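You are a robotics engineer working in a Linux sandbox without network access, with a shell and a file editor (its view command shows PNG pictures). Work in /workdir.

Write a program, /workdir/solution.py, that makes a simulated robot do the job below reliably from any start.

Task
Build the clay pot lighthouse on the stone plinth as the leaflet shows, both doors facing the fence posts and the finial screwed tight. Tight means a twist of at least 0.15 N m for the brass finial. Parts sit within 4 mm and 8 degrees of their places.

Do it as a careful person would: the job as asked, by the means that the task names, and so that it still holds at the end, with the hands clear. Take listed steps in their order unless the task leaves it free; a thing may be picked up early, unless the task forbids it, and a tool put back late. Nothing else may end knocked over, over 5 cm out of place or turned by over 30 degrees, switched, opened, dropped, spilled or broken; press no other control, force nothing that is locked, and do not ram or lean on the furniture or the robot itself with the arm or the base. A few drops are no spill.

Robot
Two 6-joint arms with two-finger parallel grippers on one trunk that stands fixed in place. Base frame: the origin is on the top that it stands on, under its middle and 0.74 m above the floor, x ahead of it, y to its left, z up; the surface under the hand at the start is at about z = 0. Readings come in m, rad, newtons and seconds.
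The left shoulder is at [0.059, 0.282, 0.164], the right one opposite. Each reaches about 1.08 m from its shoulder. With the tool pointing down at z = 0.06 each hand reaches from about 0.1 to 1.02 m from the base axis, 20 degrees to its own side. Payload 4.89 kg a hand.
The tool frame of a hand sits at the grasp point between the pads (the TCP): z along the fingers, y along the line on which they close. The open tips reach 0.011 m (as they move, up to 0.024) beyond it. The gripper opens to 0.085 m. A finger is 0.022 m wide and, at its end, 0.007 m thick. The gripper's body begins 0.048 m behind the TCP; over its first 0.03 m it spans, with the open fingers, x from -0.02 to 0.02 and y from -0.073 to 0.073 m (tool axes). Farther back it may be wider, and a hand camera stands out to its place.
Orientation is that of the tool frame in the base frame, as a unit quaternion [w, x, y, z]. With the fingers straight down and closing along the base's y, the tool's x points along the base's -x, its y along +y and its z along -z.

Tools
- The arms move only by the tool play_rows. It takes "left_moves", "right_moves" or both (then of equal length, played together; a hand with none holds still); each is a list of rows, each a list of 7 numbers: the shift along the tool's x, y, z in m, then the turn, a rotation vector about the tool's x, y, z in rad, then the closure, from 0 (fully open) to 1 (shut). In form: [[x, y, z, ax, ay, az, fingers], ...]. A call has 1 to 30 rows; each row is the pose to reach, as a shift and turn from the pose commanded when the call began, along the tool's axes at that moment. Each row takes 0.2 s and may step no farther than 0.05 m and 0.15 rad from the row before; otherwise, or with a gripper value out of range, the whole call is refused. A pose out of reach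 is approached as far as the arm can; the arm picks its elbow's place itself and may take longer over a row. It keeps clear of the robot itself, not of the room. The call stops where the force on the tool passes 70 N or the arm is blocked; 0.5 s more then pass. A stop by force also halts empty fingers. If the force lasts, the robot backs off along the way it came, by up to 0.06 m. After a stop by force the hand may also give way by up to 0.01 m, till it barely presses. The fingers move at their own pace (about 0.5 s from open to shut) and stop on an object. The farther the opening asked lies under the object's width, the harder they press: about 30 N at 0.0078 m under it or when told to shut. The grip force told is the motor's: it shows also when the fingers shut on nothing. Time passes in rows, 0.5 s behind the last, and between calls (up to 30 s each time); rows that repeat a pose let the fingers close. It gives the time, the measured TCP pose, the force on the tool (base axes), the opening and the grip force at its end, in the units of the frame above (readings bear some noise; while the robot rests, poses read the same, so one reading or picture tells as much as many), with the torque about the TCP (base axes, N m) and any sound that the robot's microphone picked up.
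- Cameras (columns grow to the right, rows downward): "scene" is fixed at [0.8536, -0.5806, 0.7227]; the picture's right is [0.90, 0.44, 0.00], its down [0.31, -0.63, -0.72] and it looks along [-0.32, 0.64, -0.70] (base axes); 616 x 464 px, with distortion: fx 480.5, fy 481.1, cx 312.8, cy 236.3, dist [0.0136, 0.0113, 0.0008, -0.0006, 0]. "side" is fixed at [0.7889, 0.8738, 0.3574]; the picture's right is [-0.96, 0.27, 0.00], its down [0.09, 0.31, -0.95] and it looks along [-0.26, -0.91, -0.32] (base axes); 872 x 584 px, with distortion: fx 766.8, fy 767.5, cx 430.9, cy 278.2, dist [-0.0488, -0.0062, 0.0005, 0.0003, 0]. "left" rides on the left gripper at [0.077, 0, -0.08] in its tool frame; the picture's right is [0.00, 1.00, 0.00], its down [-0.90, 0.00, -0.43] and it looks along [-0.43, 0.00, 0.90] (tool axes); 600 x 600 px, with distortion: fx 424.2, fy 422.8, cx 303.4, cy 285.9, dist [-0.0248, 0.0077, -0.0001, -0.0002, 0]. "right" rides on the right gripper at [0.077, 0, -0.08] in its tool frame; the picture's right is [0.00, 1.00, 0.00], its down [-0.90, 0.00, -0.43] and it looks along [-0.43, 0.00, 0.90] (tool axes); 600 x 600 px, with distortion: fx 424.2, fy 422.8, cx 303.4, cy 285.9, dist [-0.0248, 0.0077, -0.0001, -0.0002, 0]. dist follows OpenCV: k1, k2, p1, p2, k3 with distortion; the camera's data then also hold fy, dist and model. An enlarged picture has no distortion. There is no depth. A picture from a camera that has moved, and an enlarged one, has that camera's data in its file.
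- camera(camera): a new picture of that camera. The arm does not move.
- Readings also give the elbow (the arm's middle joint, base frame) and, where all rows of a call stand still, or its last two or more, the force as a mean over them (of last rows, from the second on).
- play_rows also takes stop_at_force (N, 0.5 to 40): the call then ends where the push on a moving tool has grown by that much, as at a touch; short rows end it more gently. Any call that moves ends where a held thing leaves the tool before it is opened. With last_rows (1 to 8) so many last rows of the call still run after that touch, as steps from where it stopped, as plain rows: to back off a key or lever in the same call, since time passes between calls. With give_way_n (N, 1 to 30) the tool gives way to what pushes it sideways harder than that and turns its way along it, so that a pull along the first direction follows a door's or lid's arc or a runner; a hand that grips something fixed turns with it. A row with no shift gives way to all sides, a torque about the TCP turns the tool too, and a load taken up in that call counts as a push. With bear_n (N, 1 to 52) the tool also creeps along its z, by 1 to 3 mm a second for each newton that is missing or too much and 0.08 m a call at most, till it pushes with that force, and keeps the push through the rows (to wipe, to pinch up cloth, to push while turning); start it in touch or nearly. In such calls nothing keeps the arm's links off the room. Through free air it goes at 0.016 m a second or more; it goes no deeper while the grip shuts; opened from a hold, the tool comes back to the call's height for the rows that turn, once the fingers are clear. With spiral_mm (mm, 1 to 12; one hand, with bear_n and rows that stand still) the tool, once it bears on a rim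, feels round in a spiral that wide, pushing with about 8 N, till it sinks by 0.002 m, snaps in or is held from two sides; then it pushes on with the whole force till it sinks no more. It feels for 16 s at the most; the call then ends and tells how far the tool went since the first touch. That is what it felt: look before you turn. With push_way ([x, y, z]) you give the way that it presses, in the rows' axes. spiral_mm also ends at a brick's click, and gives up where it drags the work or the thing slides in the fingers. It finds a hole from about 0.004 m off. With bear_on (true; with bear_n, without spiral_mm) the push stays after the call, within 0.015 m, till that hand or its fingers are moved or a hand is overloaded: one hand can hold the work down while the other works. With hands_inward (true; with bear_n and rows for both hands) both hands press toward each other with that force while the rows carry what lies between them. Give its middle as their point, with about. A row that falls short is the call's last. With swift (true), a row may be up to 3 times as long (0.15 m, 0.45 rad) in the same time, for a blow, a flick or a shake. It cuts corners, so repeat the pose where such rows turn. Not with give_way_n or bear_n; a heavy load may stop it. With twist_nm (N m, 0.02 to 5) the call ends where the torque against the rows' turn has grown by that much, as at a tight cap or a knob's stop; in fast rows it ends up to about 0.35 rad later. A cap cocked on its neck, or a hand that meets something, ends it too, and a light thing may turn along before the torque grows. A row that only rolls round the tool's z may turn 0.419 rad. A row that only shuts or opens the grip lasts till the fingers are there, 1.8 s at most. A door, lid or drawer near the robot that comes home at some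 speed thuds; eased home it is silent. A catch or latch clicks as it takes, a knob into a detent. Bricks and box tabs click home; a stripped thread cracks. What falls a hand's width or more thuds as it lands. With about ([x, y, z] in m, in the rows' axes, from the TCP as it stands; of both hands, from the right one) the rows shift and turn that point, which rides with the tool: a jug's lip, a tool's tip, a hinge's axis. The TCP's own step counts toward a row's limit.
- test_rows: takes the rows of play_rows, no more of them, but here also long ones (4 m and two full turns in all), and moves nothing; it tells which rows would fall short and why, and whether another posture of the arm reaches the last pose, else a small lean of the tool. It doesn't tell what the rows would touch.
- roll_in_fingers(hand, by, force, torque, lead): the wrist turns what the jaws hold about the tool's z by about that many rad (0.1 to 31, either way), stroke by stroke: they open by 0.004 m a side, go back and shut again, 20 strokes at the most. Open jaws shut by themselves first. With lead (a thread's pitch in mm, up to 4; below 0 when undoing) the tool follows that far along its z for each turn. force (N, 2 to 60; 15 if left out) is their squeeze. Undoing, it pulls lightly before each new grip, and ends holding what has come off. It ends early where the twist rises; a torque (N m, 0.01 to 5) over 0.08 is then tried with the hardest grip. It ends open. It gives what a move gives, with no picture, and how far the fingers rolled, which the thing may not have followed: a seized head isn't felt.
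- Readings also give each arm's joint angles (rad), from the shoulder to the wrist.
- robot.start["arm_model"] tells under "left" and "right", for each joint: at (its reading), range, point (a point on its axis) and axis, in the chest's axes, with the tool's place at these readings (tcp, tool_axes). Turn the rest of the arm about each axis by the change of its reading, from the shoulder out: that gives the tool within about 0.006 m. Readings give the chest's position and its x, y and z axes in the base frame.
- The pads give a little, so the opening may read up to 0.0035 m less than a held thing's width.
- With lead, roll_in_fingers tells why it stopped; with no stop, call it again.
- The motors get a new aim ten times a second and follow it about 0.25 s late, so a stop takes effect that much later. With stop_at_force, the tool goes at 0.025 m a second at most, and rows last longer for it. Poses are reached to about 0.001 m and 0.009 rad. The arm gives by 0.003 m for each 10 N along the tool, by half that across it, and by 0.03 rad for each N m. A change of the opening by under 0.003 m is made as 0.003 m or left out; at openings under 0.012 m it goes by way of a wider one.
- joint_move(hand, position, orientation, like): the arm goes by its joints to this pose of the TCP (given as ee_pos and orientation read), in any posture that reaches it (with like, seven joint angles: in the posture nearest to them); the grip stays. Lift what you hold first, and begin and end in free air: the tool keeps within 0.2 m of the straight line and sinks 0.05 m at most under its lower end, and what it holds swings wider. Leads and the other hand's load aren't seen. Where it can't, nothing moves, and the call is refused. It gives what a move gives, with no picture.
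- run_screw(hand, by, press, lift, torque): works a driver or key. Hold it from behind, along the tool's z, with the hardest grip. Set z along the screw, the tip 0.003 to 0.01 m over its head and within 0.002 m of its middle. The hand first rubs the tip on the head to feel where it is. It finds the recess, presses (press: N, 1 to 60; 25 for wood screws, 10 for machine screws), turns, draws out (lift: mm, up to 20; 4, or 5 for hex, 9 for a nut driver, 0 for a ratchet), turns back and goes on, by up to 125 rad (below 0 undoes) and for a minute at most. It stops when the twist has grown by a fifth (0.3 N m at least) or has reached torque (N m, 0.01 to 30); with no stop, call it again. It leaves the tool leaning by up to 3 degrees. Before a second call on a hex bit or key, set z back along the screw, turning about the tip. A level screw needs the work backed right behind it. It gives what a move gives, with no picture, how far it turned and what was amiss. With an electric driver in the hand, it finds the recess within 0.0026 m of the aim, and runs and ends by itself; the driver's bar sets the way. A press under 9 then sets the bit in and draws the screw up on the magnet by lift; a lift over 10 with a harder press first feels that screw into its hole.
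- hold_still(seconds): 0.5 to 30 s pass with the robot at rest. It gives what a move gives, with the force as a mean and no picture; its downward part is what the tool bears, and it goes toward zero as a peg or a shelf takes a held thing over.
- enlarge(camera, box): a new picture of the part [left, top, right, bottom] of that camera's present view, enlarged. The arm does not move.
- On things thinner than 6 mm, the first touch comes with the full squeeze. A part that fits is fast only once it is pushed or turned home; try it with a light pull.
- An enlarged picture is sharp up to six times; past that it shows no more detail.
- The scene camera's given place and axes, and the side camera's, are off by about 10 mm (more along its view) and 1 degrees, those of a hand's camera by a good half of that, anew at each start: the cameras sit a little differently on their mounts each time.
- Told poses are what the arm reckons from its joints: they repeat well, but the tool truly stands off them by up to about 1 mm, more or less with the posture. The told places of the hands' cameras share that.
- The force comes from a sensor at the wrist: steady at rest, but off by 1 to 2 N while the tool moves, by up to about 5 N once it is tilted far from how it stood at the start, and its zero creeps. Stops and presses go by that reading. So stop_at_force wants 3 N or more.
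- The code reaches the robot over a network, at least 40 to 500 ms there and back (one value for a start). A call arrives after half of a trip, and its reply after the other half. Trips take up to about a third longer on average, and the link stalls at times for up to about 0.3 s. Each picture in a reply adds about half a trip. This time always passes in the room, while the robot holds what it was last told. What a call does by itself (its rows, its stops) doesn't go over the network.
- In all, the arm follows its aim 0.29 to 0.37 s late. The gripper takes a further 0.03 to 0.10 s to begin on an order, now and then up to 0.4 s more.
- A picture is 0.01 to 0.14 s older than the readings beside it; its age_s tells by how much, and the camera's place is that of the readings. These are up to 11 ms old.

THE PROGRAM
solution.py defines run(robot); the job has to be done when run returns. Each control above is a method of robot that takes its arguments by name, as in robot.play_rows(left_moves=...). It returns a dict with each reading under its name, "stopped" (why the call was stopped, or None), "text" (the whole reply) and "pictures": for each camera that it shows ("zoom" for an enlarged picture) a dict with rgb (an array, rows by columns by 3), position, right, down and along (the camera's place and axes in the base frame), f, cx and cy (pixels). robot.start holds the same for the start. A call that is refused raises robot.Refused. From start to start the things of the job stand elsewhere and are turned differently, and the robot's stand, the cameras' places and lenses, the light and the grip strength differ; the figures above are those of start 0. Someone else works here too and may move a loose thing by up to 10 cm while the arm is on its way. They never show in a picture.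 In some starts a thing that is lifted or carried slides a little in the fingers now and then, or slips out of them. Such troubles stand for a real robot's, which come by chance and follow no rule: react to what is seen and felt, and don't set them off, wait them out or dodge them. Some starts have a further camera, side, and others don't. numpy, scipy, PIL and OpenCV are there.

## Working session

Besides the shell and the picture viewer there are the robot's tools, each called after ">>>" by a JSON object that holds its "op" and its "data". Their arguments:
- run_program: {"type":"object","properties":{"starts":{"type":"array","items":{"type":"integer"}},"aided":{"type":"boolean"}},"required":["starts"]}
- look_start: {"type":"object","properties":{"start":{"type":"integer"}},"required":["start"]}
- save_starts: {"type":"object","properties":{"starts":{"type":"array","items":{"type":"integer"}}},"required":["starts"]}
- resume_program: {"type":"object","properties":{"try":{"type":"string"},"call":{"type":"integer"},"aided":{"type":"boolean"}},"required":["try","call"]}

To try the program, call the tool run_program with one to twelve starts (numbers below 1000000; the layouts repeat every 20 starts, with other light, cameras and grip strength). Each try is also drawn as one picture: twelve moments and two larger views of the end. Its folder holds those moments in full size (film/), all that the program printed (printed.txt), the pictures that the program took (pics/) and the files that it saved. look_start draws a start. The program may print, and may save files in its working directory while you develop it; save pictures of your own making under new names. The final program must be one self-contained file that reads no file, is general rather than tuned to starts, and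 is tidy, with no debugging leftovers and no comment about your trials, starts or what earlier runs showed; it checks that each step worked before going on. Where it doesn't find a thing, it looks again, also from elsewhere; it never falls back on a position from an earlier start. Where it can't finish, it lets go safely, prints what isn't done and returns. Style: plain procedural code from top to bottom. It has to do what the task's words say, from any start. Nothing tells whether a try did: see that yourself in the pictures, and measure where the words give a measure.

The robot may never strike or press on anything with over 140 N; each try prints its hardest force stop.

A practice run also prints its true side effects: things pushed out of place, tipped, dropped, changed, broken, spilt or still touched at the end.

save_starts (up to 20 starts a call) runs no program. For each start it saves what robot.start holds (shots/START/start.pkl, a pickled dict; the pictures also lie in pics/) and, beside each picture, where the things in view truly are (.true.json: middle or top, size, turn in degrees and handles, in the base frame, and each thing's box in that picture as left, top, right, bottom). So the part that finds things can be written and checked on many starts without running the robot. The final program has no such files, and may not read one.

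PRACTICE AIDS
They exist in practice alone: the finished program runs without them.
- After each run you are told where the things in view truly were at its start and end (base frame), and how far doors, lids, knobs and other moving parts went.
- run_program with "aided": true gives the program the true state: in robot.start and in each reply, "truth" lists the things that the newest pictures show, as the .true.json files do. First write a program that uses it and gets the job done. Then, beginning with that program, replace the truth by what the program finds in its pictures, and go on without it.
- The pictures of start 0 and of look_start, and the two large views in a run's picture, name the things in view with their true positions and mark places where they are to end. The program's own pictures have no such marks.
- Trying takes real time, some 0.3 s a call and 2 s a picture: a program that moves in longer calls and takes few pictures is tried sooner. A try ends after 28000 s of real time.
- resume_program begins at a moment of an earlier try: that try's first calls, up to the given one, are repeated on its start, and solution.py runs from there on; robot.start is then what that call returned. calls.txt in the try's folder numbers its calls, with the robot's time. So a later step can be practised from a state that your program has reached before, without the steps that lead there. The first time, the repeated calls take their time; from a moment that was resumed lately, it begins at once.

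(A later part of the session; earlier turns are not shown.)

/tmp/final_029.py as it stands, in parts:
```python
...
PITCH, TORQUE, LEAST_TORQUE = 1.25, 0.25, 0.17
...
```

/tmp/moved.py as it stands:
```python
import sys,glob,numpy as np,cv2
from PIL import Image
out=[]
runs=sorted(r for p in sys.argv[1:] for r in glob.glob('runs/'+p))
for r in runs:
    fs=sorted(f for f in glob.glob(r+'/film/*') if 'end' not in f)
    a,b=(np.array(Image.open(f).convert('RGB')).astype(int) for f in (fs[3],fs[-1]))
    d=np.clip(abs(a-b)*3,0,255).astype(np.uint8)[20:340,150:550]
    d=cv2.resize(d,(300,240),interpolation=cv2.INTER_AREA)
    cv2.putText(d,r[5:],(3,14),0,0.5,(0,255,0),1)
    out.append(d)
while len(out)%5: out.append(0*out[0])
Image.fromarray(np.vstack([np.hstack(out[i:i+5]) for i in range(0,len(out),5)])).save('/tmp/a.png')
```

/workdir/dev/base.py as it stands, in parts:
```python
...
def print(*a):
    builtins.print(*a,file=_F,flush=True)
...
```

View /tmp/a.png

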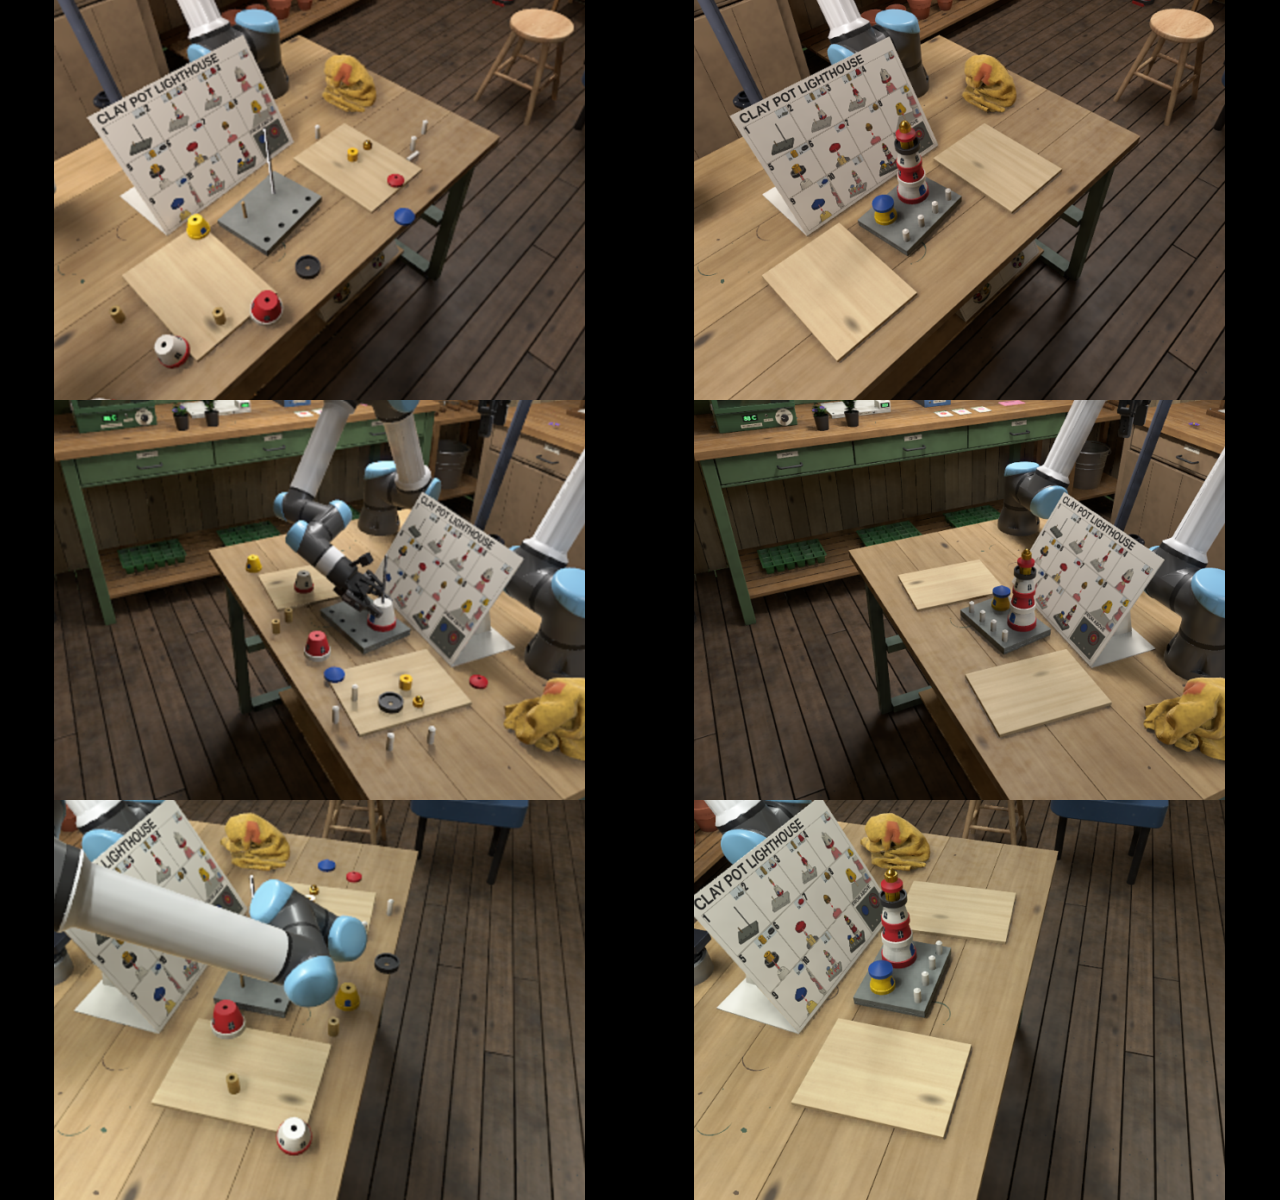

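>>> {"op": "run_program", "data": {"starts": [101,102,105,109,112,114,116,117,127,135,130,128]}}

```text
start 101: the program ran to its end; ended at 880 s after 460 calls; force stops 0; side effects: none; picture: runs/030_start101/film.png
truly, at the start (base frame, m): stone plinth middle [0.466, -0.014, 0.112], turned 82.0 degrees; white tower pot middle [0.425, -0.326, 0.042], turned 31.0 degrees; cane spacer middle [0.647, -0.182, 0.027], turned 7.0 degrees; red tower pot middle [0.643, -0.337, 0.034], turned -1.0 degrees; cane spacer middle [0.682, -0.04, 0.018], turned 97.0 degrees; small tower pot middle [0.644, -0.123, 0.03], turned 91.0 degrees; gallery saucer middle [0.465, 0.148, 0.016], turned 27.0 degrees; lantern bead middle [0.48, 0.255, 0.022], turned 90.0 degrees; lantern roof middle [0.664, 0.401, 0.008], turned -134.0 degrees; cottage pot middle [0.566, -0.211, 0.03], turned -142.0 degrees; cottage roof middle [0.65, 0.039, 0.012], turned -21.0 degrees; fence post middle [0.636, 0.113, 0.022], turned 36.0 degrees; fence post middle [0.514, 0.456, 0.022], turned -11.0 degrees; fence post middle [0.54, 0.276, 0.031], turned -134.0 degrees; fence post middle [0.579, 0.192, 0.031], turned -141.0 degrees; brass finial middle [0.48, 0.315, 0.021], turned 90.0 degrees
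truly, at the end (base frame, m): stone plinth middle [0.466, -0.013, 0.112], turned 82.0 degrees; white tower pot middle [0.446, 0.029, 0.055], turned 82.0 degrees; cane spacer middle [0.446, 0.03, 0.106], turned 27.0 degrees; red tower pot middle [0.446, 0.029, 0.101], turned 24.0 degrees; cane spacer middle [0.447, 0.03, 0.147], turned 104.0 degrees; small tower pot middle [0.446, 0.029, 0.144], turned 110.0 degrees; gallery saucer middle [0.447, 0.029, 0.176], turned 36.0 degrees; lantern bead middle [0.447, 0.029, 0.187], turned 126.0 degrees; lantern roof middle [0.447, 0.029, 0.208], turned -128.0 degrees; cottage pot middle [0.43, -0.064, 0.043], turned 79.0 degrees; cottage roof middle [0.43, -0.063, 0.076], turned -13.0 degrees; fence post middle [0.516, -0.046, 0.032], turned 43.0 degrees; fence post middle [0.53, 0.054, 0.032], turned -4.0 degrees; fence post middle [0.523, 0.004, 0.032], turned -157.0 degrees; fence post middle [0.509, -0.095, 0.032], turned -134.0 degrees; brass finial middle [0.447, 0.03, 0.228], turned 175.0 degrees
The finial took a twist of 0.25 N m.
The lighthouse is built.

start 102: the program ran to its end; ended at 860 s after 460 calls; force stops 0; side effects: none; picture: runs/030_start102/film.png
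truly, at the start (base frame, m): stone plinth middle [0.446, 0.014, 0.112], turned 86.0 degrees; white tower pot middle [0.296, -0.309, 0.033], turned -159.0 degrees; cane spacer middle [0.56, -0.17, 0.027], turned 164.0 degrees; red tower pot middle [0.607, -0.333, 0.037], turned -85.0 degrees; cane spacer middle [0.608, -0.168, 0.027], turned -177.0 degrees; small tower pot middle [0.606, -0.02, 0.026], turned 47.0 degrees; gallery saucer middle [0.466, 0.422, 0.007], turned -39.0 degrees; lantern bead middle [0.48, 0.255, 0.022], turned 90.0 degrees; lantern roof middle [0.616, 0.4, 0.008], turned -92.0 degrees; cottage pot middle [0.449, -0.155, 0.03], turned -117.0 degrees; cottage roof middle [0.609, 0.081, 0.012], turned 40.0 degrees; fence post middle [0.67, 0.068, 0.022], turned -136.0 degrees; fence post middle [0.665, 0.274, 0.022], turned 112.0 degrees; fence post middle [0.678, 0.103, 0.022], turned 161.0 degrees; fence post middle [0.616, 0.215, 0.031], turned -112.0 degrees; brass finial middle [0.48, 0.315, 0.021], turned 90.0 degrees
truly, at the end (base frame, m): stone plinth middle [0.446, 0.015, 0.112], turned 86.0 degrees; white tower pot middle [0.424, 0.057, 0.055], turned 85.0 degrees; cane spacer middle [0.424, 0.056, 0.147], turned 175.0 degrees; red tower pot middle [0.423, 0.056, 0.101], turned -74.0 degrees; cane spacer middle [0.424, 0.056, 0.106], turned -166.0 degrees; small tower pot middle [0.424, 0.056, 0.144], turned 73.0 degrees; gallery saucer middle [0.425, 0.056, 0.176], turned -44.0 degrees; lantern bead middle [0.424, 0.057, 0.187], turned 55.0 degrees; lantern roof middle [0.424, 0.056, 0.208], turned -98.0 degrees; cottage pot middle [0.414, -0.038, 0.043], turned 84.0 degrees; cottage roof middle [0.414, -0.038, 0.076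], turned 51.0 degrees; fence post middle [0.494, -0.064, 0.032], turned -81.0 degrees; fence post middle [0.506, 0.086, 0.032], turned 107.0 degrees; fence post middle [0.498, -0.014, 0.032], turned 157.0 degrees; fence post middle [0.502, 0.036, 0.032], turned -131.0 degrees; brass finial middle [0.424, 0.056, 0.228], turned 177.0 degrees
Trouble: the finial isn't where it was
The finial took a twist of 0.25 N m.
The lighthouse is built.

start 105: the program ran to its end; ended at 888 s after 527 calls; force stops 0; side effects: none; picture: runs/030_start105/film.png
truly, at the start (base frame, m): stone plinth middle [0.463, 0.018, 0.112], turned 94.0 degrees; white tower pot middle [0.44, -0.436, 0.033], turned 54.0 degrees; cane spacer middle [0.605, -0.073, 0.018], turned -169.0 degrees; red tower pot middle [0.422, -0.189, 0.037], turned 124.0 degrees; cane spacer middle [0.402, -0.303, 0.027], turned 7.0 degrees; small tower pot middle [0.654, -0.289, 0.031], turned 10.0 degrees; gallery saucer middle [0.434, 0.415, 0.007], turned 161.0 degrees; lantern bead middle [0.492, 0.269, 0.022], turned 84.0 degrees; lantern roof middle [0.631, 0.216, 0.017], turned -30.0 degrees; cottage pot middle [0.642, -0.369, 0.026], turned 90.0 degrees; cottage roof middle [0.631, 0.046, 0.012], turned 36.0 degrees; fence post middle [0.465, 0.194, 0.031], turned 180.0 degrees; fence post middle [0.651, 0.412, 0.022], turned -131.0 degrees; fence post middle [0.315, 0.286, 0.022], turned 13.0 degrees; fence post middle [0.543, 0.293, 0.031], turned -105.0 degrees; brass finial middle [0.498, 0.329, 0.021], turned 84.0 degrees
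truly, at the end (base frame, m): stone plinth middle [0.462, 0.019, 0.112], turned 94.0 degrees; white tower pot middle [0.435, 0.056, 0.055], turned 95.0 degrees; cane spacer middle [0.434, 0.056, 0.147], turned -165.0 degrees; red tower pot middle [0.434, 0.055, 0.101], turned 159.0 degrees; cane spacer middle [0.434, 0.056, 0.106], turned 25.0 degrees; small tower pot middle [0.434, 0.056, 0.144], turned 12.0 degrees; gallery saucer middle [0.434, 0.056, 0.176], turned 165.0 degrees; lantern bead middle [0.434, 0.056, 0.187], turned 103.0 degrees; lantern roof middle [0.434, 0.056, 0.208], turned -26.0 degrees; cottage pot middle [0.438, -0.04, 0.043], turned 92.0 degrees; cottage roof middle [0.439, -0.038, 0.076], turned 45.0 degrees; fence post middle [0.522, -0.052, 0.032], turned 174.0 degrees; fence post middle [0.514, 0.048, 0.032], turned -142.0 degrees; fence post middle [0.51, 0.098, 0.032], turned 48.0 degrees; fence post middle [0.518, -0.002, 0.032], turned -100.0 degrees; brass finial middle [0.434, 0.057, 0.228], turned 152.0 degrees
The finial took a twist of 0.25 N m.
The lighthouse is built.

start 109: the program ran to its end; ended at 891 s after 471 calls; force stops 0; side effects: none; picture: runs/030_start109/film.png
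truly, at the start (base frame, m): stone plinth middle [0.46, 0.013, 0.112], turned 77.0 degrees; white tower pot middle [0.42, -0.295, 0.042], turned 90.0 degrees; cane spacer middle [0.526, -0.187, 0.027], turned 102.0 degrees; red tower pot middle [0.44, -0.198, 0.037], turned -110.0 degrees; cane spacer middle [0.307, -0.312, 0.018], turned 167.0 degrees; small tower pot middle [0.655, -0.313, 0.031], turned 14.0 degrees; gallery saucer middle [0.64, -0.014, 0.007], turned 41.0 degrees; lantern bead middle [0.48, 0.255, 0.022], turned 90.0 degrees; lantern roof middle [0.357, 0.25, 0.014], turned -105.0 degrees; cottage pot middle [0.644, -0.11, 0.021], turned 109.0 degrees; cottage roof middle [0.647, 0.08, 0.012], turned -74.0 degrees; fence post middle [0.43, 0.196, 0.031], turned 146.0 degrees; fence post middle [0.384, 0.19, 0.031], turned -30.0 degrees; fence post middle [0.48, 0.411, 0.022], turned 166.0 degrees; fence post middle [0.528, 0.416, 0.022], turned 24.0 degrees; brass finial middle [0.48, 0.315, 0.021], turned 90.0 degrees
truly, at the end (base frame, m): stone plinth middle [0.459, 0.014, 0.112], turned 77.0 degrees; white tower pot middle [0.444, 0.058, 0.055], turned 77.0 degrees; cane spacer middle [0.444, 0.058, 0.106], turned 104.0 degrees; red tower pot middle [0.444, 0.058, 0.101], turned -78.0 degrees; cane spacer middle [0.444, 0.058, 0.147], turned 169.0 degrees; small tower pot middle [0.444, 0.059, 0.144], turned 45.0 degrees; gallery saucer middle [0.444, 0.058, 0.176], turned 43.0 degrees; lantern bead middle [0.444, 0.059, 0.187], turned 91.0 degrees; lantern roof middle [0.444, 0.059, 0.208], turned -105.0 degrees; cottage pot middle [0.42, -0.034, 0.043], turned 76.0 degrees; cottage roof middle [0.42, -0.033, 0.076], turned -72.0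 degrees; fence post middle [0.495, -0.071, 0.032], turned 134.0 degrees; fence post middle [0.507, -0.022, 0.032], turned -28.0 degrees; fence post middle [0.529, 0.076, 0.032], turned 168.0 degrees; fence post middle [0.518, 0.026, 0.032], turned 26.0 degrees; brass finial middle [0.444, 0.059, 0.228], turned -169.0 degrees
The finial took a twist of 0.25 N m.
The lighthouse is built.

start 112: the program ran to its end; ended at 827 s after 463 calls; force stops 0; side effects: none; picture: runs/030_start112/film.png
truly, at the start (base frame, m): stone plinth middle [0.46, 0.019, 0.112], turned 101.0 degrees; white tower pot middle [0.41, -0.292, 0.042], turned 91.0 degrees; cane spacer middle [0.317, -0.318, 0.018], turned 65.0 degrees; red tower pot middle [0.611, -0.259, 0.037], turned -91.0 degrees; cane spacer middle [0.508, -0.155, 0.027], turned -55.0 degrees; small tower pot middle [0.614, -0.363, 0.031], turned 67.0 degrees; gallery saucer middle [0.467, 0.424, 0.007], turned -99.0 degrees; lantern bead middle [0.48, 0.255, 0.022], turned 90.0 degrees; lantern roof middle [0.641, 0.194, 0.015], turned -179.0 degrees; cottage pot middle [0.501, -0.322, 0.03], turned 81.0 degrees; cottage roof middle [0.649, -0.075, 0.012], turned 162.0 degrees; fence post middle [0.646, 0.101, 0.022], turned 67.0 degrees; fence post middle [0.242, 0.269, 0.022], turned 36.0 degrees; fence post middle [0.678, 0.35, 0.022], turned -156.0 degrees; fence post middle [0.403, 0.409, 0.022], turned -96.0 degrees; brass finial middle [0.48, 0.315, 0.021], turned 90.0 degrees
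truly, at the end (base frame, m): stone plinth middle [0.459, 0.019, 0.112], turned 101.0 degrees; white tower pot middle [0.426, 0.054, 0.055], turned 102.0 degrees; cane spacer middle [0.427, 0.054, 0.147], turned 76.0 degrees; red tower pot middle [0.427, 0.054, 0.101], turned -96.0 degrees; cane spacer middle [0.426, 0.054, 0.106], turned -89.0 degrees; small tower pot middle [0.426, 0.054, 0.144], turned 83.0 degrees; gallery saucer middle [0.427, 0.053, 0.176], turned -104.0 degrees; lantern bead middle [0.426, 0.053, 0.187], turned 101.0 degrees; lantern roof middle [0.426, 0.053, 0.208], turned 176.0 degrees; cottage pot middle [0.442, -0.04, 0.043], turned 102.0 degrees; cottage roof middle [0.443, -0.04, 0.076], turned 158.0 degrees; fence post middle [0.526, -0.044, 0.032], turned 63.0 degrees; fence post middle [0.497, 0.104, 0.032], turned 62.0 degrees; fence post middle [0.517, 0.005, 0.032], turned -159.0 degrees; fence post middle [0.507, 0.055, 0.032], turned -24.0 degrees; brass finial middle [0.426, 0.054, 0.228], turned -178.0 degrees
The finial took a twist of 0.25 N m.
The lighthouse is built.

start 114: the program ran to its end; ended at 935 s after 493 calls; force stops 0; side effects: none; picture: runs/030_start114/film.png
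truly, at the start (base frame, m): stone plinth middle [0.468, -0.012, 0.112], turned 76.0 degrees; white tower pot middle [0.416, -0.411, 0.033], turned -177.0 degrees; cane spacer middle [0.404, -0.326, 0.027], turned -81.0 degrees; red tower pot middle [0.485, -0.199, 0.037], turned 3.0 degrees; cane spacer middle [0.325, -0.282, 0.018], turned -18.0 degrees; small tower pot middle [0.653, -0.321, 0.031], turned -39.0 degrees; gallery saucer middle [0.619, 0.03, 0.007], turned 105.0 degrees; lantern bead middle [0.474, 0.26, 0.022], turned 93.0 degrees; lantern roof middle [0.553, 0.176, 0.017], turned 40.0 degrees; cottage pot middle [0.254, -0.269, 0.021], turned -77.0 degrees; cottage roof middle [0.318, 0.285, 0.012], turned -51.0 degrees; fence post middle [0.645, -0.066, 0.022], turned -60.0 degrees; fence post middle [0.673, 0.182, 0.022], turned -131.0 degrees; fence post middle [0.367, 0.19, 0.031], turned 118.0 degrees; fence post middle [0.457, 0.44, 0.022], turned 76.0 degrees; brass finial middle [0.471, 0.32, 0.021], turned 93.0 degrees
truly, at the end (base frame, m): stone plinth middle [0.467, -0.011, 0.112], turned 76.0 degrees; white tower pot middle [0.454, 0.034, 0.055], turned 75.0 degrees; cane spacer middle [0.453, 0.034, 0.106], turned -80.0 degrees; red tower pot middle [0.453, 0.034, 0.101], turned -26.0 degrees; cane spacer middle [0.453, 0.035, 0.147], turned -18.0 degrees; small tower pot middle [0.453, 0.035, 0.144], turned -7.0 degrees; gallery saucer middle [0.454, 0.035, 0.176], turned 105.0 degrees; lantern bead middle [0.453, 0.034, 0.187], turned 78.0 degrees; lantern roof middle [0.453, 0.034, 0.208], turned 41.0 degrees; cottage pot middle [0.427, -0.058, 0.043], turned 76.0 degrees; cottage roof middle [0.427, -0.057, 0.076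], turned -80.0 degrees; fence post middle [0.502, -0.096, 0.032], turned -59.0 degrees; fence post middle [0.514, -0.048, 0.032], turned -130.0 degrees; fence post middle [0.526, 0.0, 0.032], turned 119.0 degrees; fence post middle [0.538, 0.049, 0.032], turned 77.0 degrees; brass finial middle [0.453, 0.034, 0.228], turned -172.0 degrees
The finial took a twist of 0.25 N m.
The lighthouse is built.

start 116: the program ran to its end; ended at 1032 s after 504 calls; force stops 0; side effects: none; picture: runs/030_start116/film.png
truly, at the start (base frame, m): stone plinth middle [0.473, 0.005, 0.112], turned 79.0 degrees; white tower pot middle [0.34, -0.326, 0.038], turned -78.0 degrees; cane spacer middle [0.668, -0.112, 0.018], turned -40.0 degrees; red tower pot middle [0.658, -0.316, 0.033], turned 37.0 degrees; cane spacer middle [0.515, -0.198, 0.027], turned 60.0 degrees; small tower pot middle [0.614, -0.205, 0.035], turned -84.0 degrees; gallery saucer middle [0.637, 0.139, 0.013], turned -61.0 degrees; lantern bead middle [0.494, 0.264, 0.022], turned 87.0 degrees; lantern roof middle [0.46, 0.433, 0.008], turned -76.0 degrees; cottage pot middle [0.494, -0.374, 0.027], turned -14.0 degrees; cottage roof middle [0.285, 0.3, 0.012], turned -150.0 degrees; fence post middle [0.649, -0.006, 0.022], turned 178.0 degrees; fence post middle [0.345, 0.283, 0.022], turned -93.0 degrees; fence post middle [0.554, 0.22, 0.031], turned -147.0 degrees; fence post middle [0.681, 0.316, 0.022], turned -13.0 degrees; brass finial middle [0.498, 0.324, 0.021], turned 87.0 degrees
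truly, at the end (base frame, m): stone plinth middle [0.473, 0.007, 0.112], turned 80.0 degrees; white tower pot middle [0.454, 0.051, 0.055], turned 79.0 degrees; cane spacer middle [0.455, 0.05, 0.106], turned -26.0 degrees; red tower pot middle [0.455, 0.052, 0.101], turned 38.0 degrees; cane spacer middle [0.454, 0.05, 0.147], turned 55.0 degrees; small tower pot middle [0.454, 0.051, 0.144], turned -87.0 degrees; gallery saucer middle [0.455, 0.05, 0.176], turned -68.0 degrees; lantern bead middle [0.454, 0.051, 0.187], turned 62.0 degrees; lantern roof middle [0.455, 0.051, 0.208], turned -88.0 degrees; cottage pot middle [0.436, -0.043, 0.043], turned 76.0 degrees; cottage roof middle [0.436, -0.042, 0.076], turned -160.0 degrees; fence post middle [0.513, -0.076, 0.032], turned -177.0 degrees; fence post middle [0.539, 0.072, 0.032], turned -88.0 degrees; fence post middle [0.521, -0.027, 0.032], turned -142.0 degrees; fence post middle [0.53, 0.022, 0.032], turned -38.0 degrees; brass finial middle [0.455, 0.051, 0.228], turned 108.0 degrees
The finial took a twist of 0.25 N m.
The lighthouse is built.

start 117: the program ran to its end; ended at 851 s after 478 calls; force stops 0; side effects: none; picture: runs/030_start117/film.png
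truly, at the start (base frame, m): stone plinth middle [0.474, 0.075, 0.112], turned 87.0 degrees; white tower pot middle [0.424, -0.333, 0.038], turned 26.0 degrees; cane spacer middle [0.56, -0.255, 0.027], turned -84.0 degrees; red tower pot middle [0.613, 0.043, 0.028], turned -82.0 degrees; cane spacer middle [0.435, -0.183, 0.027], turned -7.0 degrees; small tower pot middle [0.647, -0.211, 0.035], turned 59.0 degrees; gallery saucer middle [0.285, 0.366, 0.007], turned 61.0 degrees; lantern bead middle [0.48, 0.305, 0.022], turned 90.0 degrees; lantern roof middle [0.62, 0.291, 0.017], turned -89.0 degrees; cottage pot middle [0.417, -0.119, 0.03], turned 39.0 degrees; cottage roof middle [0.7, 0.217, 0.012], turned -21.0 degrees; fence post middle [0.655, 0.466, 0.022], turned 44.0 degrees; fence post middle [0.678, 0.369, 0.022], turned -57.0 degrees; fence post middle [0.68, 0.135, 0.022], turned -89.0 degrees; fence post middle [0.326, 0.304, 0.022], turned 68.0 degrees; brass finial middle [0.48, 0.365, 0.021], turned 90.0 degrees
truly, at the end (base frame, m): stone plinth middle [0.473, 0.076, 0.112], turned 87.0 degrees; white tower pot middle [0.45, 0.117, 0.055], turned 87.0 degrees; cane spacer middle [0.451, 0.117, 0.106], turned -57.0 degrees; red tower pot middle [0.45, 0.117, 0.101], turned -71.0 degrees; cane spacer middle [0.45, 0.116, 0.147], turned 10.0 degrees; small tower pot middle [0.45, 0.117, 0.144], turned 70.0 degrees; gallery saucer middle [0.451, 0.117, 0.176], turned 75.0 degrees; lantern bead middle [0.45, 0.116, 0.187], turned 86.0 degrees; lantern roof middle [0.45, 0.117, 0.208], turned -94.0 degrees; cottage pot middle [0.442, 0.023, 0.043], turned 87.0 degrees; cottage roof middle [0.443, 0.023, 0.076], turned -23.0 degrees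; fence post middle [0.531, 0.148, 0.032], turned -169.0 degrees; fence post middle [0.529, 0.098, 0.032], turned 150.0 degrees; fence post middle [0.525, 0.048, 0.032], turned -167.0 degrees; fence post middle [0.523, -0.001, 0.032], turned 78.0 degrees; brass finial middle [0.45, 0.117, 0.228], turned -179.0 degrees
Trouble: the saucer isn't where it was
The finial took a twist of 0.25 N m.
The lighthouse is built.

start 127: the program ran to its end; ended at 1202 s after 554 calls; force stops 0; side effects: none; picture: runs/030_start127/film.png
truly, at the start (base frame, m): stone plinth middle [0.462, 0.087, 0.112], turned 98.0 degrees; white tower pot middle [0.381, -0.208, 0.042], turned -73.0 degrees; cane spacer middle [0.449, -0.303, 0.018], turned 130.0 degrees; red tower pot middle [0.654, -0.092, 0.033], turned -86.0 degrees; cane spacer middle [0.602, -0.169, 0.027], turned 119.0 degrees; small tower pot middle [0.591, -0.273, 0.031], turned -38.0 degrees; gallery saucer middle [0.635, 0.038, 0.007], turned 35.0 degrees; lantern bead middle [0.48, 0.355, 0.022], turned 90.0 degrees; lantern roof middle [0.614, 0.366, 0.017], turned 82.0 degrees; cottage pot middle [0.387, -0.066, 0.03], turned 93.0 degrees; cottage roof middle [0.697, 0.294, 0.012], turned 121.0 degrees; fence post middle [0.349, 0.358, 0.022], turned -124.0 degrees; fence post middle [0.566, 0.499, 0.022], turned -6.0 degrees; fence post middle [0.589, 0.472, 0.007], turned 178.0 degrees; fence post middle [0.549, 0.574, 0.022], turned -31.0 degrees; brass finial middle [0.48, 0.415, 0.021], turned 90.0 degrees
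truly, at the end (base frame, m): stone plinth middle [0.462, 0.087, 0.112], turned 98.0 degrees; white tower pot middle [0.431, 0.124, 0.055], turned 97.0 degrees; cane spacer middle [0.432, 0.124, 0.147], turned 138.0 degrees; red tower pot middle [0.431, 0.124, 0.101], turned -62.0 degrees; cane spacer middle [0.432, 0.124, 0.106], turned 126.0 degrees; small tower pot middle [0.431, 0.124, 0.144], turned -30.0 degrees; gallery saucer middle [0.43, 0.124, 0.176], turned 27.0 degrees; lantern bead middle [0.432, 0.124, 0.187], turned 112.0 degrees; lantern roof middle [0.431, 0.124, 0.208], turned 149.0 degrees; cottage pot middle [0.441, 0.029, 0.043], turned 98.0 degrees; cottage roof middle [0.442, 0.029, 0.076], turned -140.0 degrees; fence post middle [0.525, 0.02, 0.032], turned -117.0 degrees; fence post middle [0.518, 0.07, 0.032], turned 121.0 degrees; fence post middle [0.505, 0.169, 0.032], turned -101.0 degrees; fence post middle [0.512, 0.12, 0.032], turned 111.0 degrees; brass finial middle [0.431, 0.124, 0.228], turned 173.0 degrees
The finial took a twist of 0.25 N m.
The lighthouse is built.

start 135: the program ran to its end; ended at 898 s after 454 calls; force stops 0; side effects: none; picture: runs/030_start135/film.png
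truly, at the start (base frame, m): stone plinth middle [0.455, 0.097, 0.112], turned 89.0 degrees; white tower pot middle [0.4, -0.31, 0.033], turned 149.0 degrees; cane spacer middle [0.63, -0.015, 0.018], turned 80.0 degrees; red tower pot middle [0.432, -0.057, 0.037], turned -6.0 degrees; cane spacer middle [0.494, -0.191, 0.027], turned 180.0 degrees; small tower pot middle [0.622, -0.259, 0.031], turned 8.0 degrees; gallery saucer middle [0.699, 0.204, 0.007], turned 18.0 degrees; lantern bead middle [0.481, 0.359, 0.022], turned 93.0 degrees; lantern roof middle [0.56, 0.525, 0.008], turned -97.0 degrees; cottage pot middle [0.639, 0.073, 0.021], turned 12.0 degrees; cottage roof middle [0.477, 0.56, 0.012], turned -14.0 degrees; fence post middle [0.632, 0.277, 0.031], turned 93.0 degrees; fence post middle [0.517, 0.29, 0.031], turned 33.0 degrees; fence post middle [0.458, 0.307, 0.031], turned 154.0 degrees; fence post middle [0.676, 0.39, 0.022], turned 133.0 degrees; brass finial middle [0.478, 0.419, 0.021], turned 93.0 degrees
truly, at the end (base frame, m): stone plinth middle [0.454, 0.097, 0.112], turned 90.0 degrees; white tower pot middle [0.429, 0.137, 0.055], turned 89.0 degrees; cane spacer middle [0.429, 0.138, 0.106], turned 94.0 degrees; red tower pot middle [0.429, 0.138, 0.101], turned -7.0 degrees; cane spacer middle [0.43, 0.138, 0.147], turned 179.0 degrees; small tower pot middle [0.43, 0.139, 0.144], turned 15.0 degrees; gallery saucer middle [0.43, 0.138, 0.176], turned 16.0 degrees; lantern bead middle [0.429, 0.138, 0.187], turned 122.0 degrees; lantern roof middle [0.429, 0.138, 0.208], turned -98.0 degrees; cottage pot middle [0.426, 0.043, 0.043], turned 89.0 degrees; cottage roof middle [0.426, 0.043, 0.076], turned -29.0 degrees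; fence post middle [0.508, 0.122, 0.032], turned 33.0 degrees; fence post middle [0.508, 0.022, 0.032], turned 33.0 degrees; fence post middle [0.507, 0.072, 0.032], turned 153.0 degrees; fence post middle [0.509, 0.172, 0.032], turned -32.0 degrees; brass finial middle [0.429, 0.138, 0.228], turned -175.0 degrees
The finial took a twist of 0.25 N m.
The lighthouse is built.

start 130: the program ran to its end; ended at 1005 s after 565 calls; force stops 0; side effects: none; picture: runs/030_start130/film.png
truly, at the start (base frame, m): stone plinth middle [0.404, 0.084, 0.112], turned 97.0 degrees; white tower pot middle [0.357, -0.244, 0.042], turned -144.0 degrees; cane spacer middle [0.576, -0.023, 0.018], turned -80.0 degrees; red tower pot middle [0.565, 0.135, 0.028], turned -41.0 degrees; cane spacer middle [0.624, 0.01, 0.018], turned 116.0 degrees; small tower pot middle [0.477, -0.143, 0.035], turned -50.0 degrees; gallery saucer middle [0.502, 0.375, 0.016], turned 168.0 degrees; lantern bead middle [0.441, 0.34, 0.022], turned 85.0 degrees; lantern roof middle [0.277, 0.395, 0.008], turned -88.0 degrees; cottage pot middle [0.566, -0.327, 0.021], turned 122.0 degrees; cottage roof middle [0.57, 0.238, 0.021], turned 46.0 degrees; fence post middle [0.565, 0.473, 0.022], turned 75.0 degrees; fence post middle [0.629, 0.36, 0.022], turned 154.0 degrees; fence post middle [0.566, 0.328, 0.031], turned 105.0 degrees; fence post middle [0.481, 0.494, 0.022], turned -22.0 degrees; brass finial middle [0.447, 0.4, 0.021], turned 85.0 degrees
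truly, at the end (base frame, m): stone plinth middle [0.403, 0.084, 0.112], turned 97.0 degrees; white tower pot middle [0.374, 0.12, 0.055], turned 100.0 degrees; cane spacer middle [0.374, 0.121, 0.147], turned -71.0 degrees; red tower pot middle [0.373, 0.121, 0.101], turned -19.0 degrees; cane spacer middle [0.374, 0.12, 0.106], turned 139.0 degrees; small tower pot middle [0.373, 0.12, 0.144], turned -44.0 degrees; gallery saucer middle [0.374, 0.121, 0.176], turned 159.0 degrees; lantern bead middle [0.374, 0.12, 0.187], turned 152.0 degrees; lantern roof middle [0.374, 0.121, 0.208], turned -82.0 degrees; cottage pot middle [0.382, 0.027, 0.043], turned 92.0 degrees; cottage roof middle [0.383, 0.026, 0.076], turned 53.0 degrees; fence post middle [0.447, 0.165, 0.032], turned 126.0 degrees; fence post middle [0.459, 0.066, 0.032], turned 145.0 degrees; fence post middle [0.466, 0.016, 0.032], turned 156.0 degrees; fence post middle [0.454, 0.116, 0.032], turned 60.0 degrees; brass finial middle [0.374, 0.121, 0.228], turned 148.0 degrees
Trouble: the small pot slipped out of the fingers
Trouble: the finial slipped out of the fingers
The finial took a twist of 0.25 N m.
Trouble: the cottage pot slipped out of the fingers
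The lighthouse is built.

start 128: the program ran to its end; ended at 939 s after 502 calls; force stops 0; side effects: none; picture: runs/030_start128/film.png
truly, at the start (base frame, m): stone plinth middle [0.473, 0.061, 0.112], turned 75.0 degrees; white tower pot middle [0.338, -0.305, 0.038], turned 35.0 degrees; cane spacer middle [0.665, -0.011, 0.018], turned -103.0 degrees; red tower pot middle [0.655, 0.125, 0.028], turned -177.0 degrees; cane spacer middle [0.676, -0.053, 0.018], turned 137.0 degrees; small tower pot middle [0.534, -0.13, 0.035], turned -69.0 degrees; gallery saucer middle [0.406, 0.279, 0.016], turned 39.0 degrees; lantern bead middle [0.48, 0.305, 0.022], turned 90.0 degrees; lantern roof middle [0.466, 0.428, 0.008], turned -96.0 degrees; cottage pot middle [0.654, -0.215, 0.025], turned -42.0 degrees; cottage roof middle [0.558, 0.293, 0.021], turned -153.0 degrees; fence post middle [0.302, 0.413, 0.022], turned -125.0 degrees; fence post middle [0.591, 0.373, 0.031], turned 157.0 degrees; fence post middle [0.39, 0.425, 0.007], turned 174.0 degrees; fence post middle [0.294, 0.348, 0.022], turned -170.0 degrees; brass finial middle [0.48, 0.365, 0.021], turned 90.0 degrees
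truly, at the end (base frame, m): stone plinth middle [0.472, 0.062, 0.112], turned 75.0 degrees; white tower pot middle [0.459, 0.107, 0.055], turned 76.0 degrees; cane spacer middle [0.458, 0.108, 0.147], turned -102.0 degrees; red tower pot middle [0.458, 0.107, 0.101], turned -162.0 degrees; cane spacer middle [0.459, 0.106, 0.106], turned 167.0 degrees; small tower pot middle [0.458, 0.107, 0.144], turned -69.0 degrees; gallery saucer middle [0.458, 0.107, 0.176], turned 40.0 degrees; lantern bead middle [0.458, 0.107, 0.187], turned 90.0 degrees; lantern roof middle [0.458, 0.107, 0.208], turned -96.0 degrees; cottage pot middle [0.432, 0.016, 0.043], turned 73.0 degrees; cottage roof middle [0.432, 0.016, 0.076], turned -152.0 degrees; fence post middle [0.531, 0.073, 0.032], turned -50.0 degrees; fence post middle [0.506, -0.025, 0.032], turned 158.0 degrees; fence post middle [0.544, 0.12, 0.032], turned 65.0 degrees; fence post middle [0.519, 0.024, 0.032], turned -154.0 degrees; brass finial middle [0.458, 0.107, 0.228], turned -178.0 degrees
The finial took a twist of 0.25 N m.
The lighthouse is built.
```

```bash
cd /workdir && python3 /tmp/moved.py '030_*' && cp /tmp/a.png /tmp/moved030.png && python3 - <<'E'
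import glob,numpy as np,cv2
from PIL import Image
out=[]
for r in sorted(glob.glob('runs/030_*')):
    f=sorted(glob.glob(r+'/film/*'))[-1]
    im=np.array(Image.open(f).convert('RGB'))
    d=cv2.resize(im[60:340,180:460],(400,400),interpolation=cv2.INTER_CUBIC)
    cv2.putText(d,r[5:],(3,16),0,0.6,(0,255,0),2)
    out.append(d)
Image.fromarray(np.vstack([np.hstack(out[i:i+4]) for i in range(0,12,4)])).save('/tmp/ends030.png')
E
for s in 116 130 105 112; do echo == $s; grep -n -B3 -A8 roll_in runs/030_start$s/calls.txt | cut -c1-260 | head -40; done; grep -n "def screw" -A75 solution.py
```

```text
== 116
320-320 521.8 s play_rows
321-321 523.0 s play_rows
322-322 523.1 s camera
323:323 586.3 s roll_in_fingers
324:324 643.5 s roll_in_fingers
325:325 688.5 s roll_in_fingers
326:326 736.2 s roll_in_fingers
327:327 767.6 s roll_in_fingers
328-328 768.6 s play_rows
329-329 770.1 s play_rows
330-330 771.6 s play_rows
331-331 771.8 s camera
332-332 772.0 s camera
333-333 772.2 s camera
334-334 775.5 s play_rows
335-335 779.7 s play_rows
== 130
367-367 583.7 s play_rows
368-368 585.3 s play_rows
369-369 585.4 s camera
370:370 648.6 s roll_in_fingers
371:371 704.5 s roll_in_fingers
372-372 706.1 s play_rows
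373-373 707.6 s play_rows
374-374 709.2 s play_rows
375-375 709.2 s camera
376-376 709.4 s camera
377-377 709.5 s camera
378-378 714.7 s play_rows
379-379 714.8 s camera
== 105
353-353 529.1 s play_rows
354-354 530.6 s play_rows
355-355 530.7 s camera
356:356 592.7 s roll_in_fingers
357:357 649.3 s roll_in_fingers
358-358 650.9 s play_rows
359-359 652.5 s play_rows
360-360 654.0 s play_rows
361-361 654.0 s camera
362-362 654.2 s camera
363-363 654.3 s camera
364-364 657.8 s play_rows
365-365 662.6 s play_rows
== 112
290-290 464.1 s play_rows
291-291 465.5 s play_rows
292-292 465.6 s camera
293:293 530.1 s roll_in_fingers
294:294 585.9 s roll_in_fingers
295-295 587.6 s play_rows
296-296 589.2 s play_rows
297-297 590.7 s play_rows
298-298 590.8 s camera
299-299 591.0 s camera
300-300 591.2 s camera
301-301 594.3 s play_rows
302-302 598.1 s play_rows
1688:def screw_tight(hand, goal):
1689-    """Turns the finial down the rod's thread till the wrist feels the torque, with the finial low.
1690-
1691-    Where the pads slip on the seated finial, less torque is asked for, but still enough."""
1692-    low, torque, STATE["held"] = holding_pose(goal, 0)[0][2], TORQUE, None
1693-    STATE["opening"][hand] = 2 * KINDS["finial"]["radius"] + SPARE
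1694-    for by in (20, 13, 8, 6, 6, 6, 6, 6):
1695-        stopped = call("roll_in_fingers", hand=hand, by=by, lead=PITCH, torque=torque)["stopped"]
1696-        height = pose(hand)[0][2] - low
1697-        if "torque asked" in str(stopped) and height < 0.004:
1698-            print(f"The finial took a twist of {torque:.2f} N m.")
1699-            return
1700-        if "nothing" in str(stopped):
1701-            raise Trouble("the finial has left the fingers")
1702-        if stopped and height >= 0.004:
1703-            call("roll_in_fingers", hand=hand, by=-3, lead=-PITCH)
1704-        elif height < -0.0005:
1705-            torque = max(torque - 0.04, LEAST_TORQUE)
1706-            set_fingers(hand, STATE["opening"][hand])
1707-            rise(hand, 0.0005 - height)
1708-    raise Trouble("the finial doesn't get tight")
1709-
1710-
1711-def let_go(hand):
1712-    """Opens the fingers a little and backs off."""
1713-    width = STATE["held"]["width"] + SPARE if STATE["held"] else STATE["opening"][hand] or OPEN
1714-    STATE["held"] = None
1715-    set_fingers(hand, min(width, OPEN))
1716-    p, R = pose(hand)
1717-    slide(hand, p - APPROACH * R[:, 2], R, 0.012)
1718-    STATE["opening"][hand] = OPEN
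1719-    slide(hand, *standoff(p, R))
1720-
1721-
1722-def set_down(hand):
1723-    """Brings the held part to its goal and lets go of it there; gives that goal."""
1724-    held = STATE["held"]
1725-    goal = located(hand, held["goals"][0], held["yaw"]) if held["on_rod"] else hover(hand)
1726-    STATE.update(free=reading(hand, "contact_force"), last=goal["p"])
1727-    if "place" in goal and not held["on_rod"]:
1728-        (meet_thread if goal["screw"] else thread_on)(hand, goal)
1729-        if plinth_has_moved():
1730-            raise Trouble(f"the {goal['kind']} has missed the plinth")
1731-    (screw_tight if goal.get("screw") else seat)(hand, goal)
1732-    let_go(hand)
1733-    return dict(goal.get("ends", goal), door=held["door"], sure=stands(goal))
1734-
1735-
1736-# ---------------------------------------------------------------- the job
1737-
1738-
1739-def leaflet_steps():
1740-    """Each part's seat in the plinth's frame, the height over it at which its hole meets the
1741-    rod, the dowel or the deck, and the height at which it is clear of them."""
1742-    steps = []
1743-    for peg, tip, kinds in ((ROD, KINDS["rod"]["height"], ORDER[:9]), (DOWEL, KINDS["dowel"]["height"], ORDER[9:11])):
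1744-        top = DECK
1745-        for kind in kinds:
1746-            profile = KINDS[kind]["profile"]
1747-            ceiling = profile[0, 1]
1748-            foot = max(top - ceiling, DECK)
1749-            steps.append(dict(kind=kind, place=peg + foot * UP, entry=tip - foot - ceiling, clear=tip - foot + 0.02))
1750-            top = foot + (profile[-2, 1] if kind == "saucer" else KINDS[kind]["height"])
1751-    for hole in HOLES:
1752-        steps.append(dict(kind="post", place=hole - HOLE_DEPTH * UP, entry=HOLE_DEPTH, clear=HOLE_DEPTH + 0.03,
1753-                          sunk=HOLE_DEPTH + 0.001))
1754-    return [dict(step, number=number, door=step["kind"] in DOORS, screw=step["kind"] == "finial")
1755-            for number, step in enumerate(steps)]
1756-
1757-
1758-def seen_at_seat(step, view, raised=0.0):
1759-    """The step's part as a view shows it at its seat, or None."""
1760-    seat_ = located(view["hand"], step)
1761-    seat_["p"] = seat_["p"] + raised * UP
1762-    part = fit_part([view], seat_, ties(0.02, 0.0015, 0.001), (0.003, 0.002, 0.0012), trust=0.7)
1763-    if part["score"] > 0.5 and np.linalg.norm(centre(part) - centre(seat_)) < 0.0035 and lean(part) < 0.1:
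```

View /tmp/ends030.png

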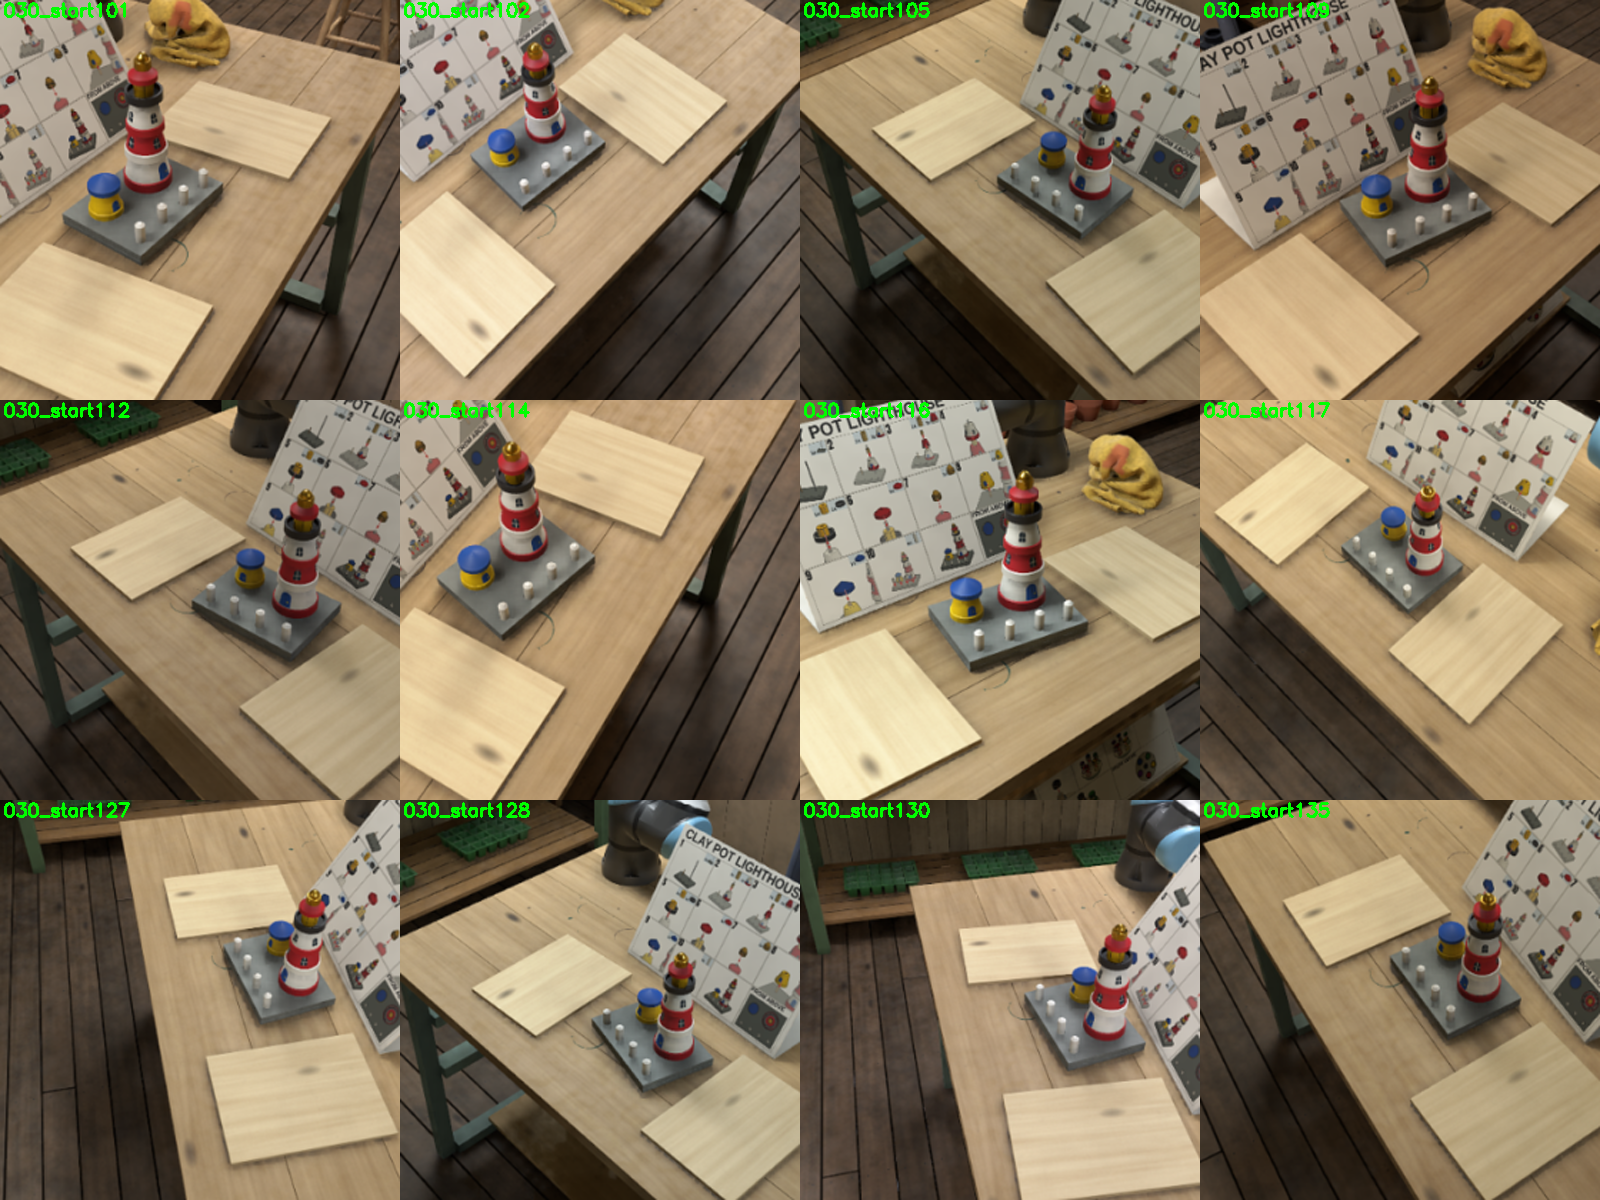

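View /tmp/moved030.png

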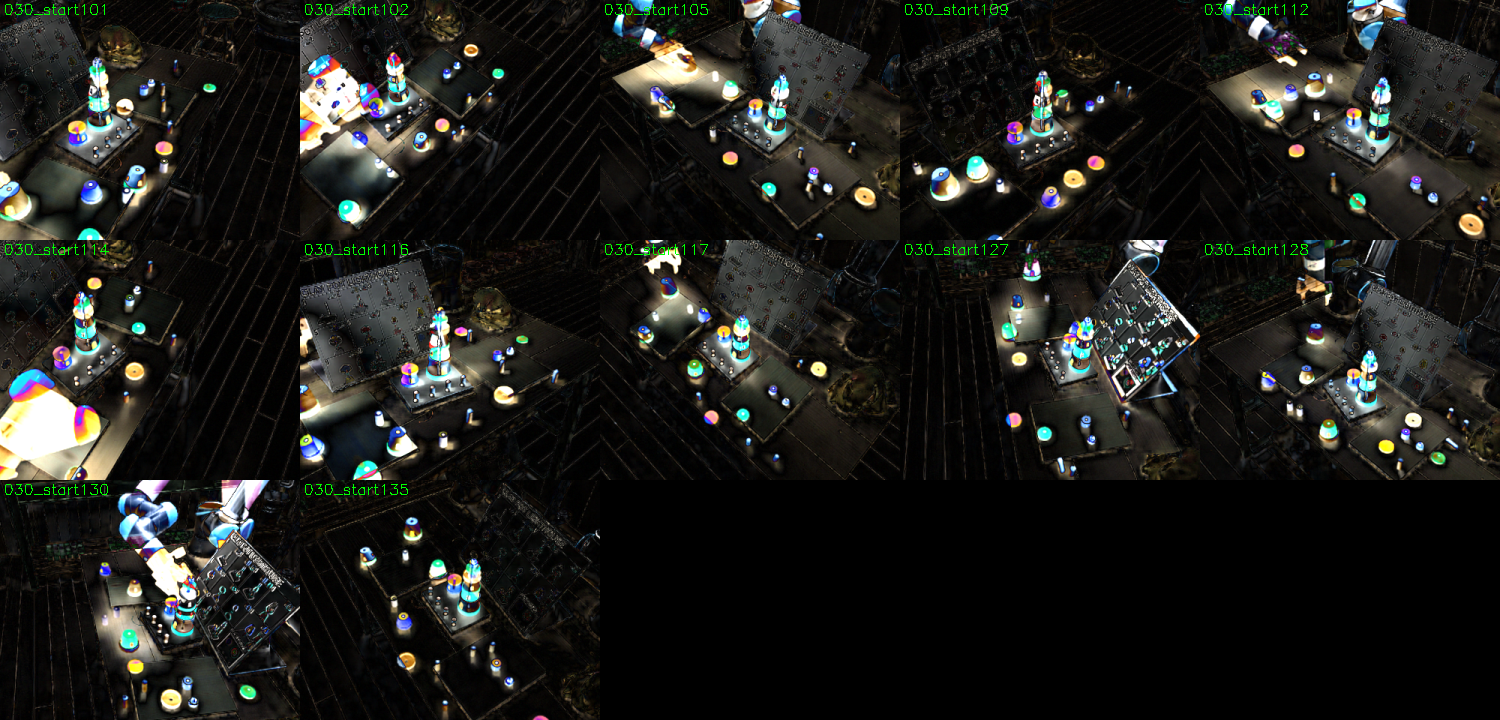

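```bash
cd /workdir && grep -n "^PITCH\|^TORQUE\|LEAST_TORQUE =\|SPARE =\|PITCH,.*=" /tmp/final_029.py; cat > solution.py <<'E'
import numpy as np
def run(robot):
    print(robot.start["left_ee_pos"], robot.start["right_ee_pos"], robot.start["left_width"], robot.start["right_width"])
    hand = "left" if robot.start["left_width"] < robot.start["right_width"] else "right"
    for by in (20, 13, 8, 6, 6, 6, 6, 6):
        r = robot.roll_in_fingers(hand=hand, by=by, lead=PITCH, torque=0.25)
        print(by, "|", r["stopped"], "|", r["text"][:260].replace("\n", " / "), r[hand + "_ee_pos"], r[hand + "_contact_force"], r[hand + "_wrist_torque"])
        if "torque asked" in str(r["stopped"]):
            break
    row = lambda a, c: [0, 0, 0, 0, 0, a, c]
    r = robot.play_rows(**{hand + "_moves": [row(0, 1)] * 6})
    print("grip", r[hand + "_width"], r[hand + "_grasp_force"], r[hand + "_wrist_torque"])
    for k in range(8):
        r = robot.play_rows(**{hand + "_moves": [row(0.02, 1)] * 4})
        print(k, r["stopped"], r[hand + "_wrist_torque"], r[hand + "_contact_force"])
E
P=$(python3 -c "
import re;s=open('/tmp/final_029.py').read();ns={};exec(s,ns);print(ns['PITCH'])"); sed -i "1a PITCH = $P" solution.py; head -3 solution.py
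```

```text
1524:PITCH, TORQUE, LEAST_TORQUE = 1.25, 0.25, 0.17
1695:        stopped = call("roll_in_fingers", hand=hand, by=by, lead=PITCH, torque=torque)["stopped"]
import numpy as np
PITCH = 1.25
def run(robot):
```

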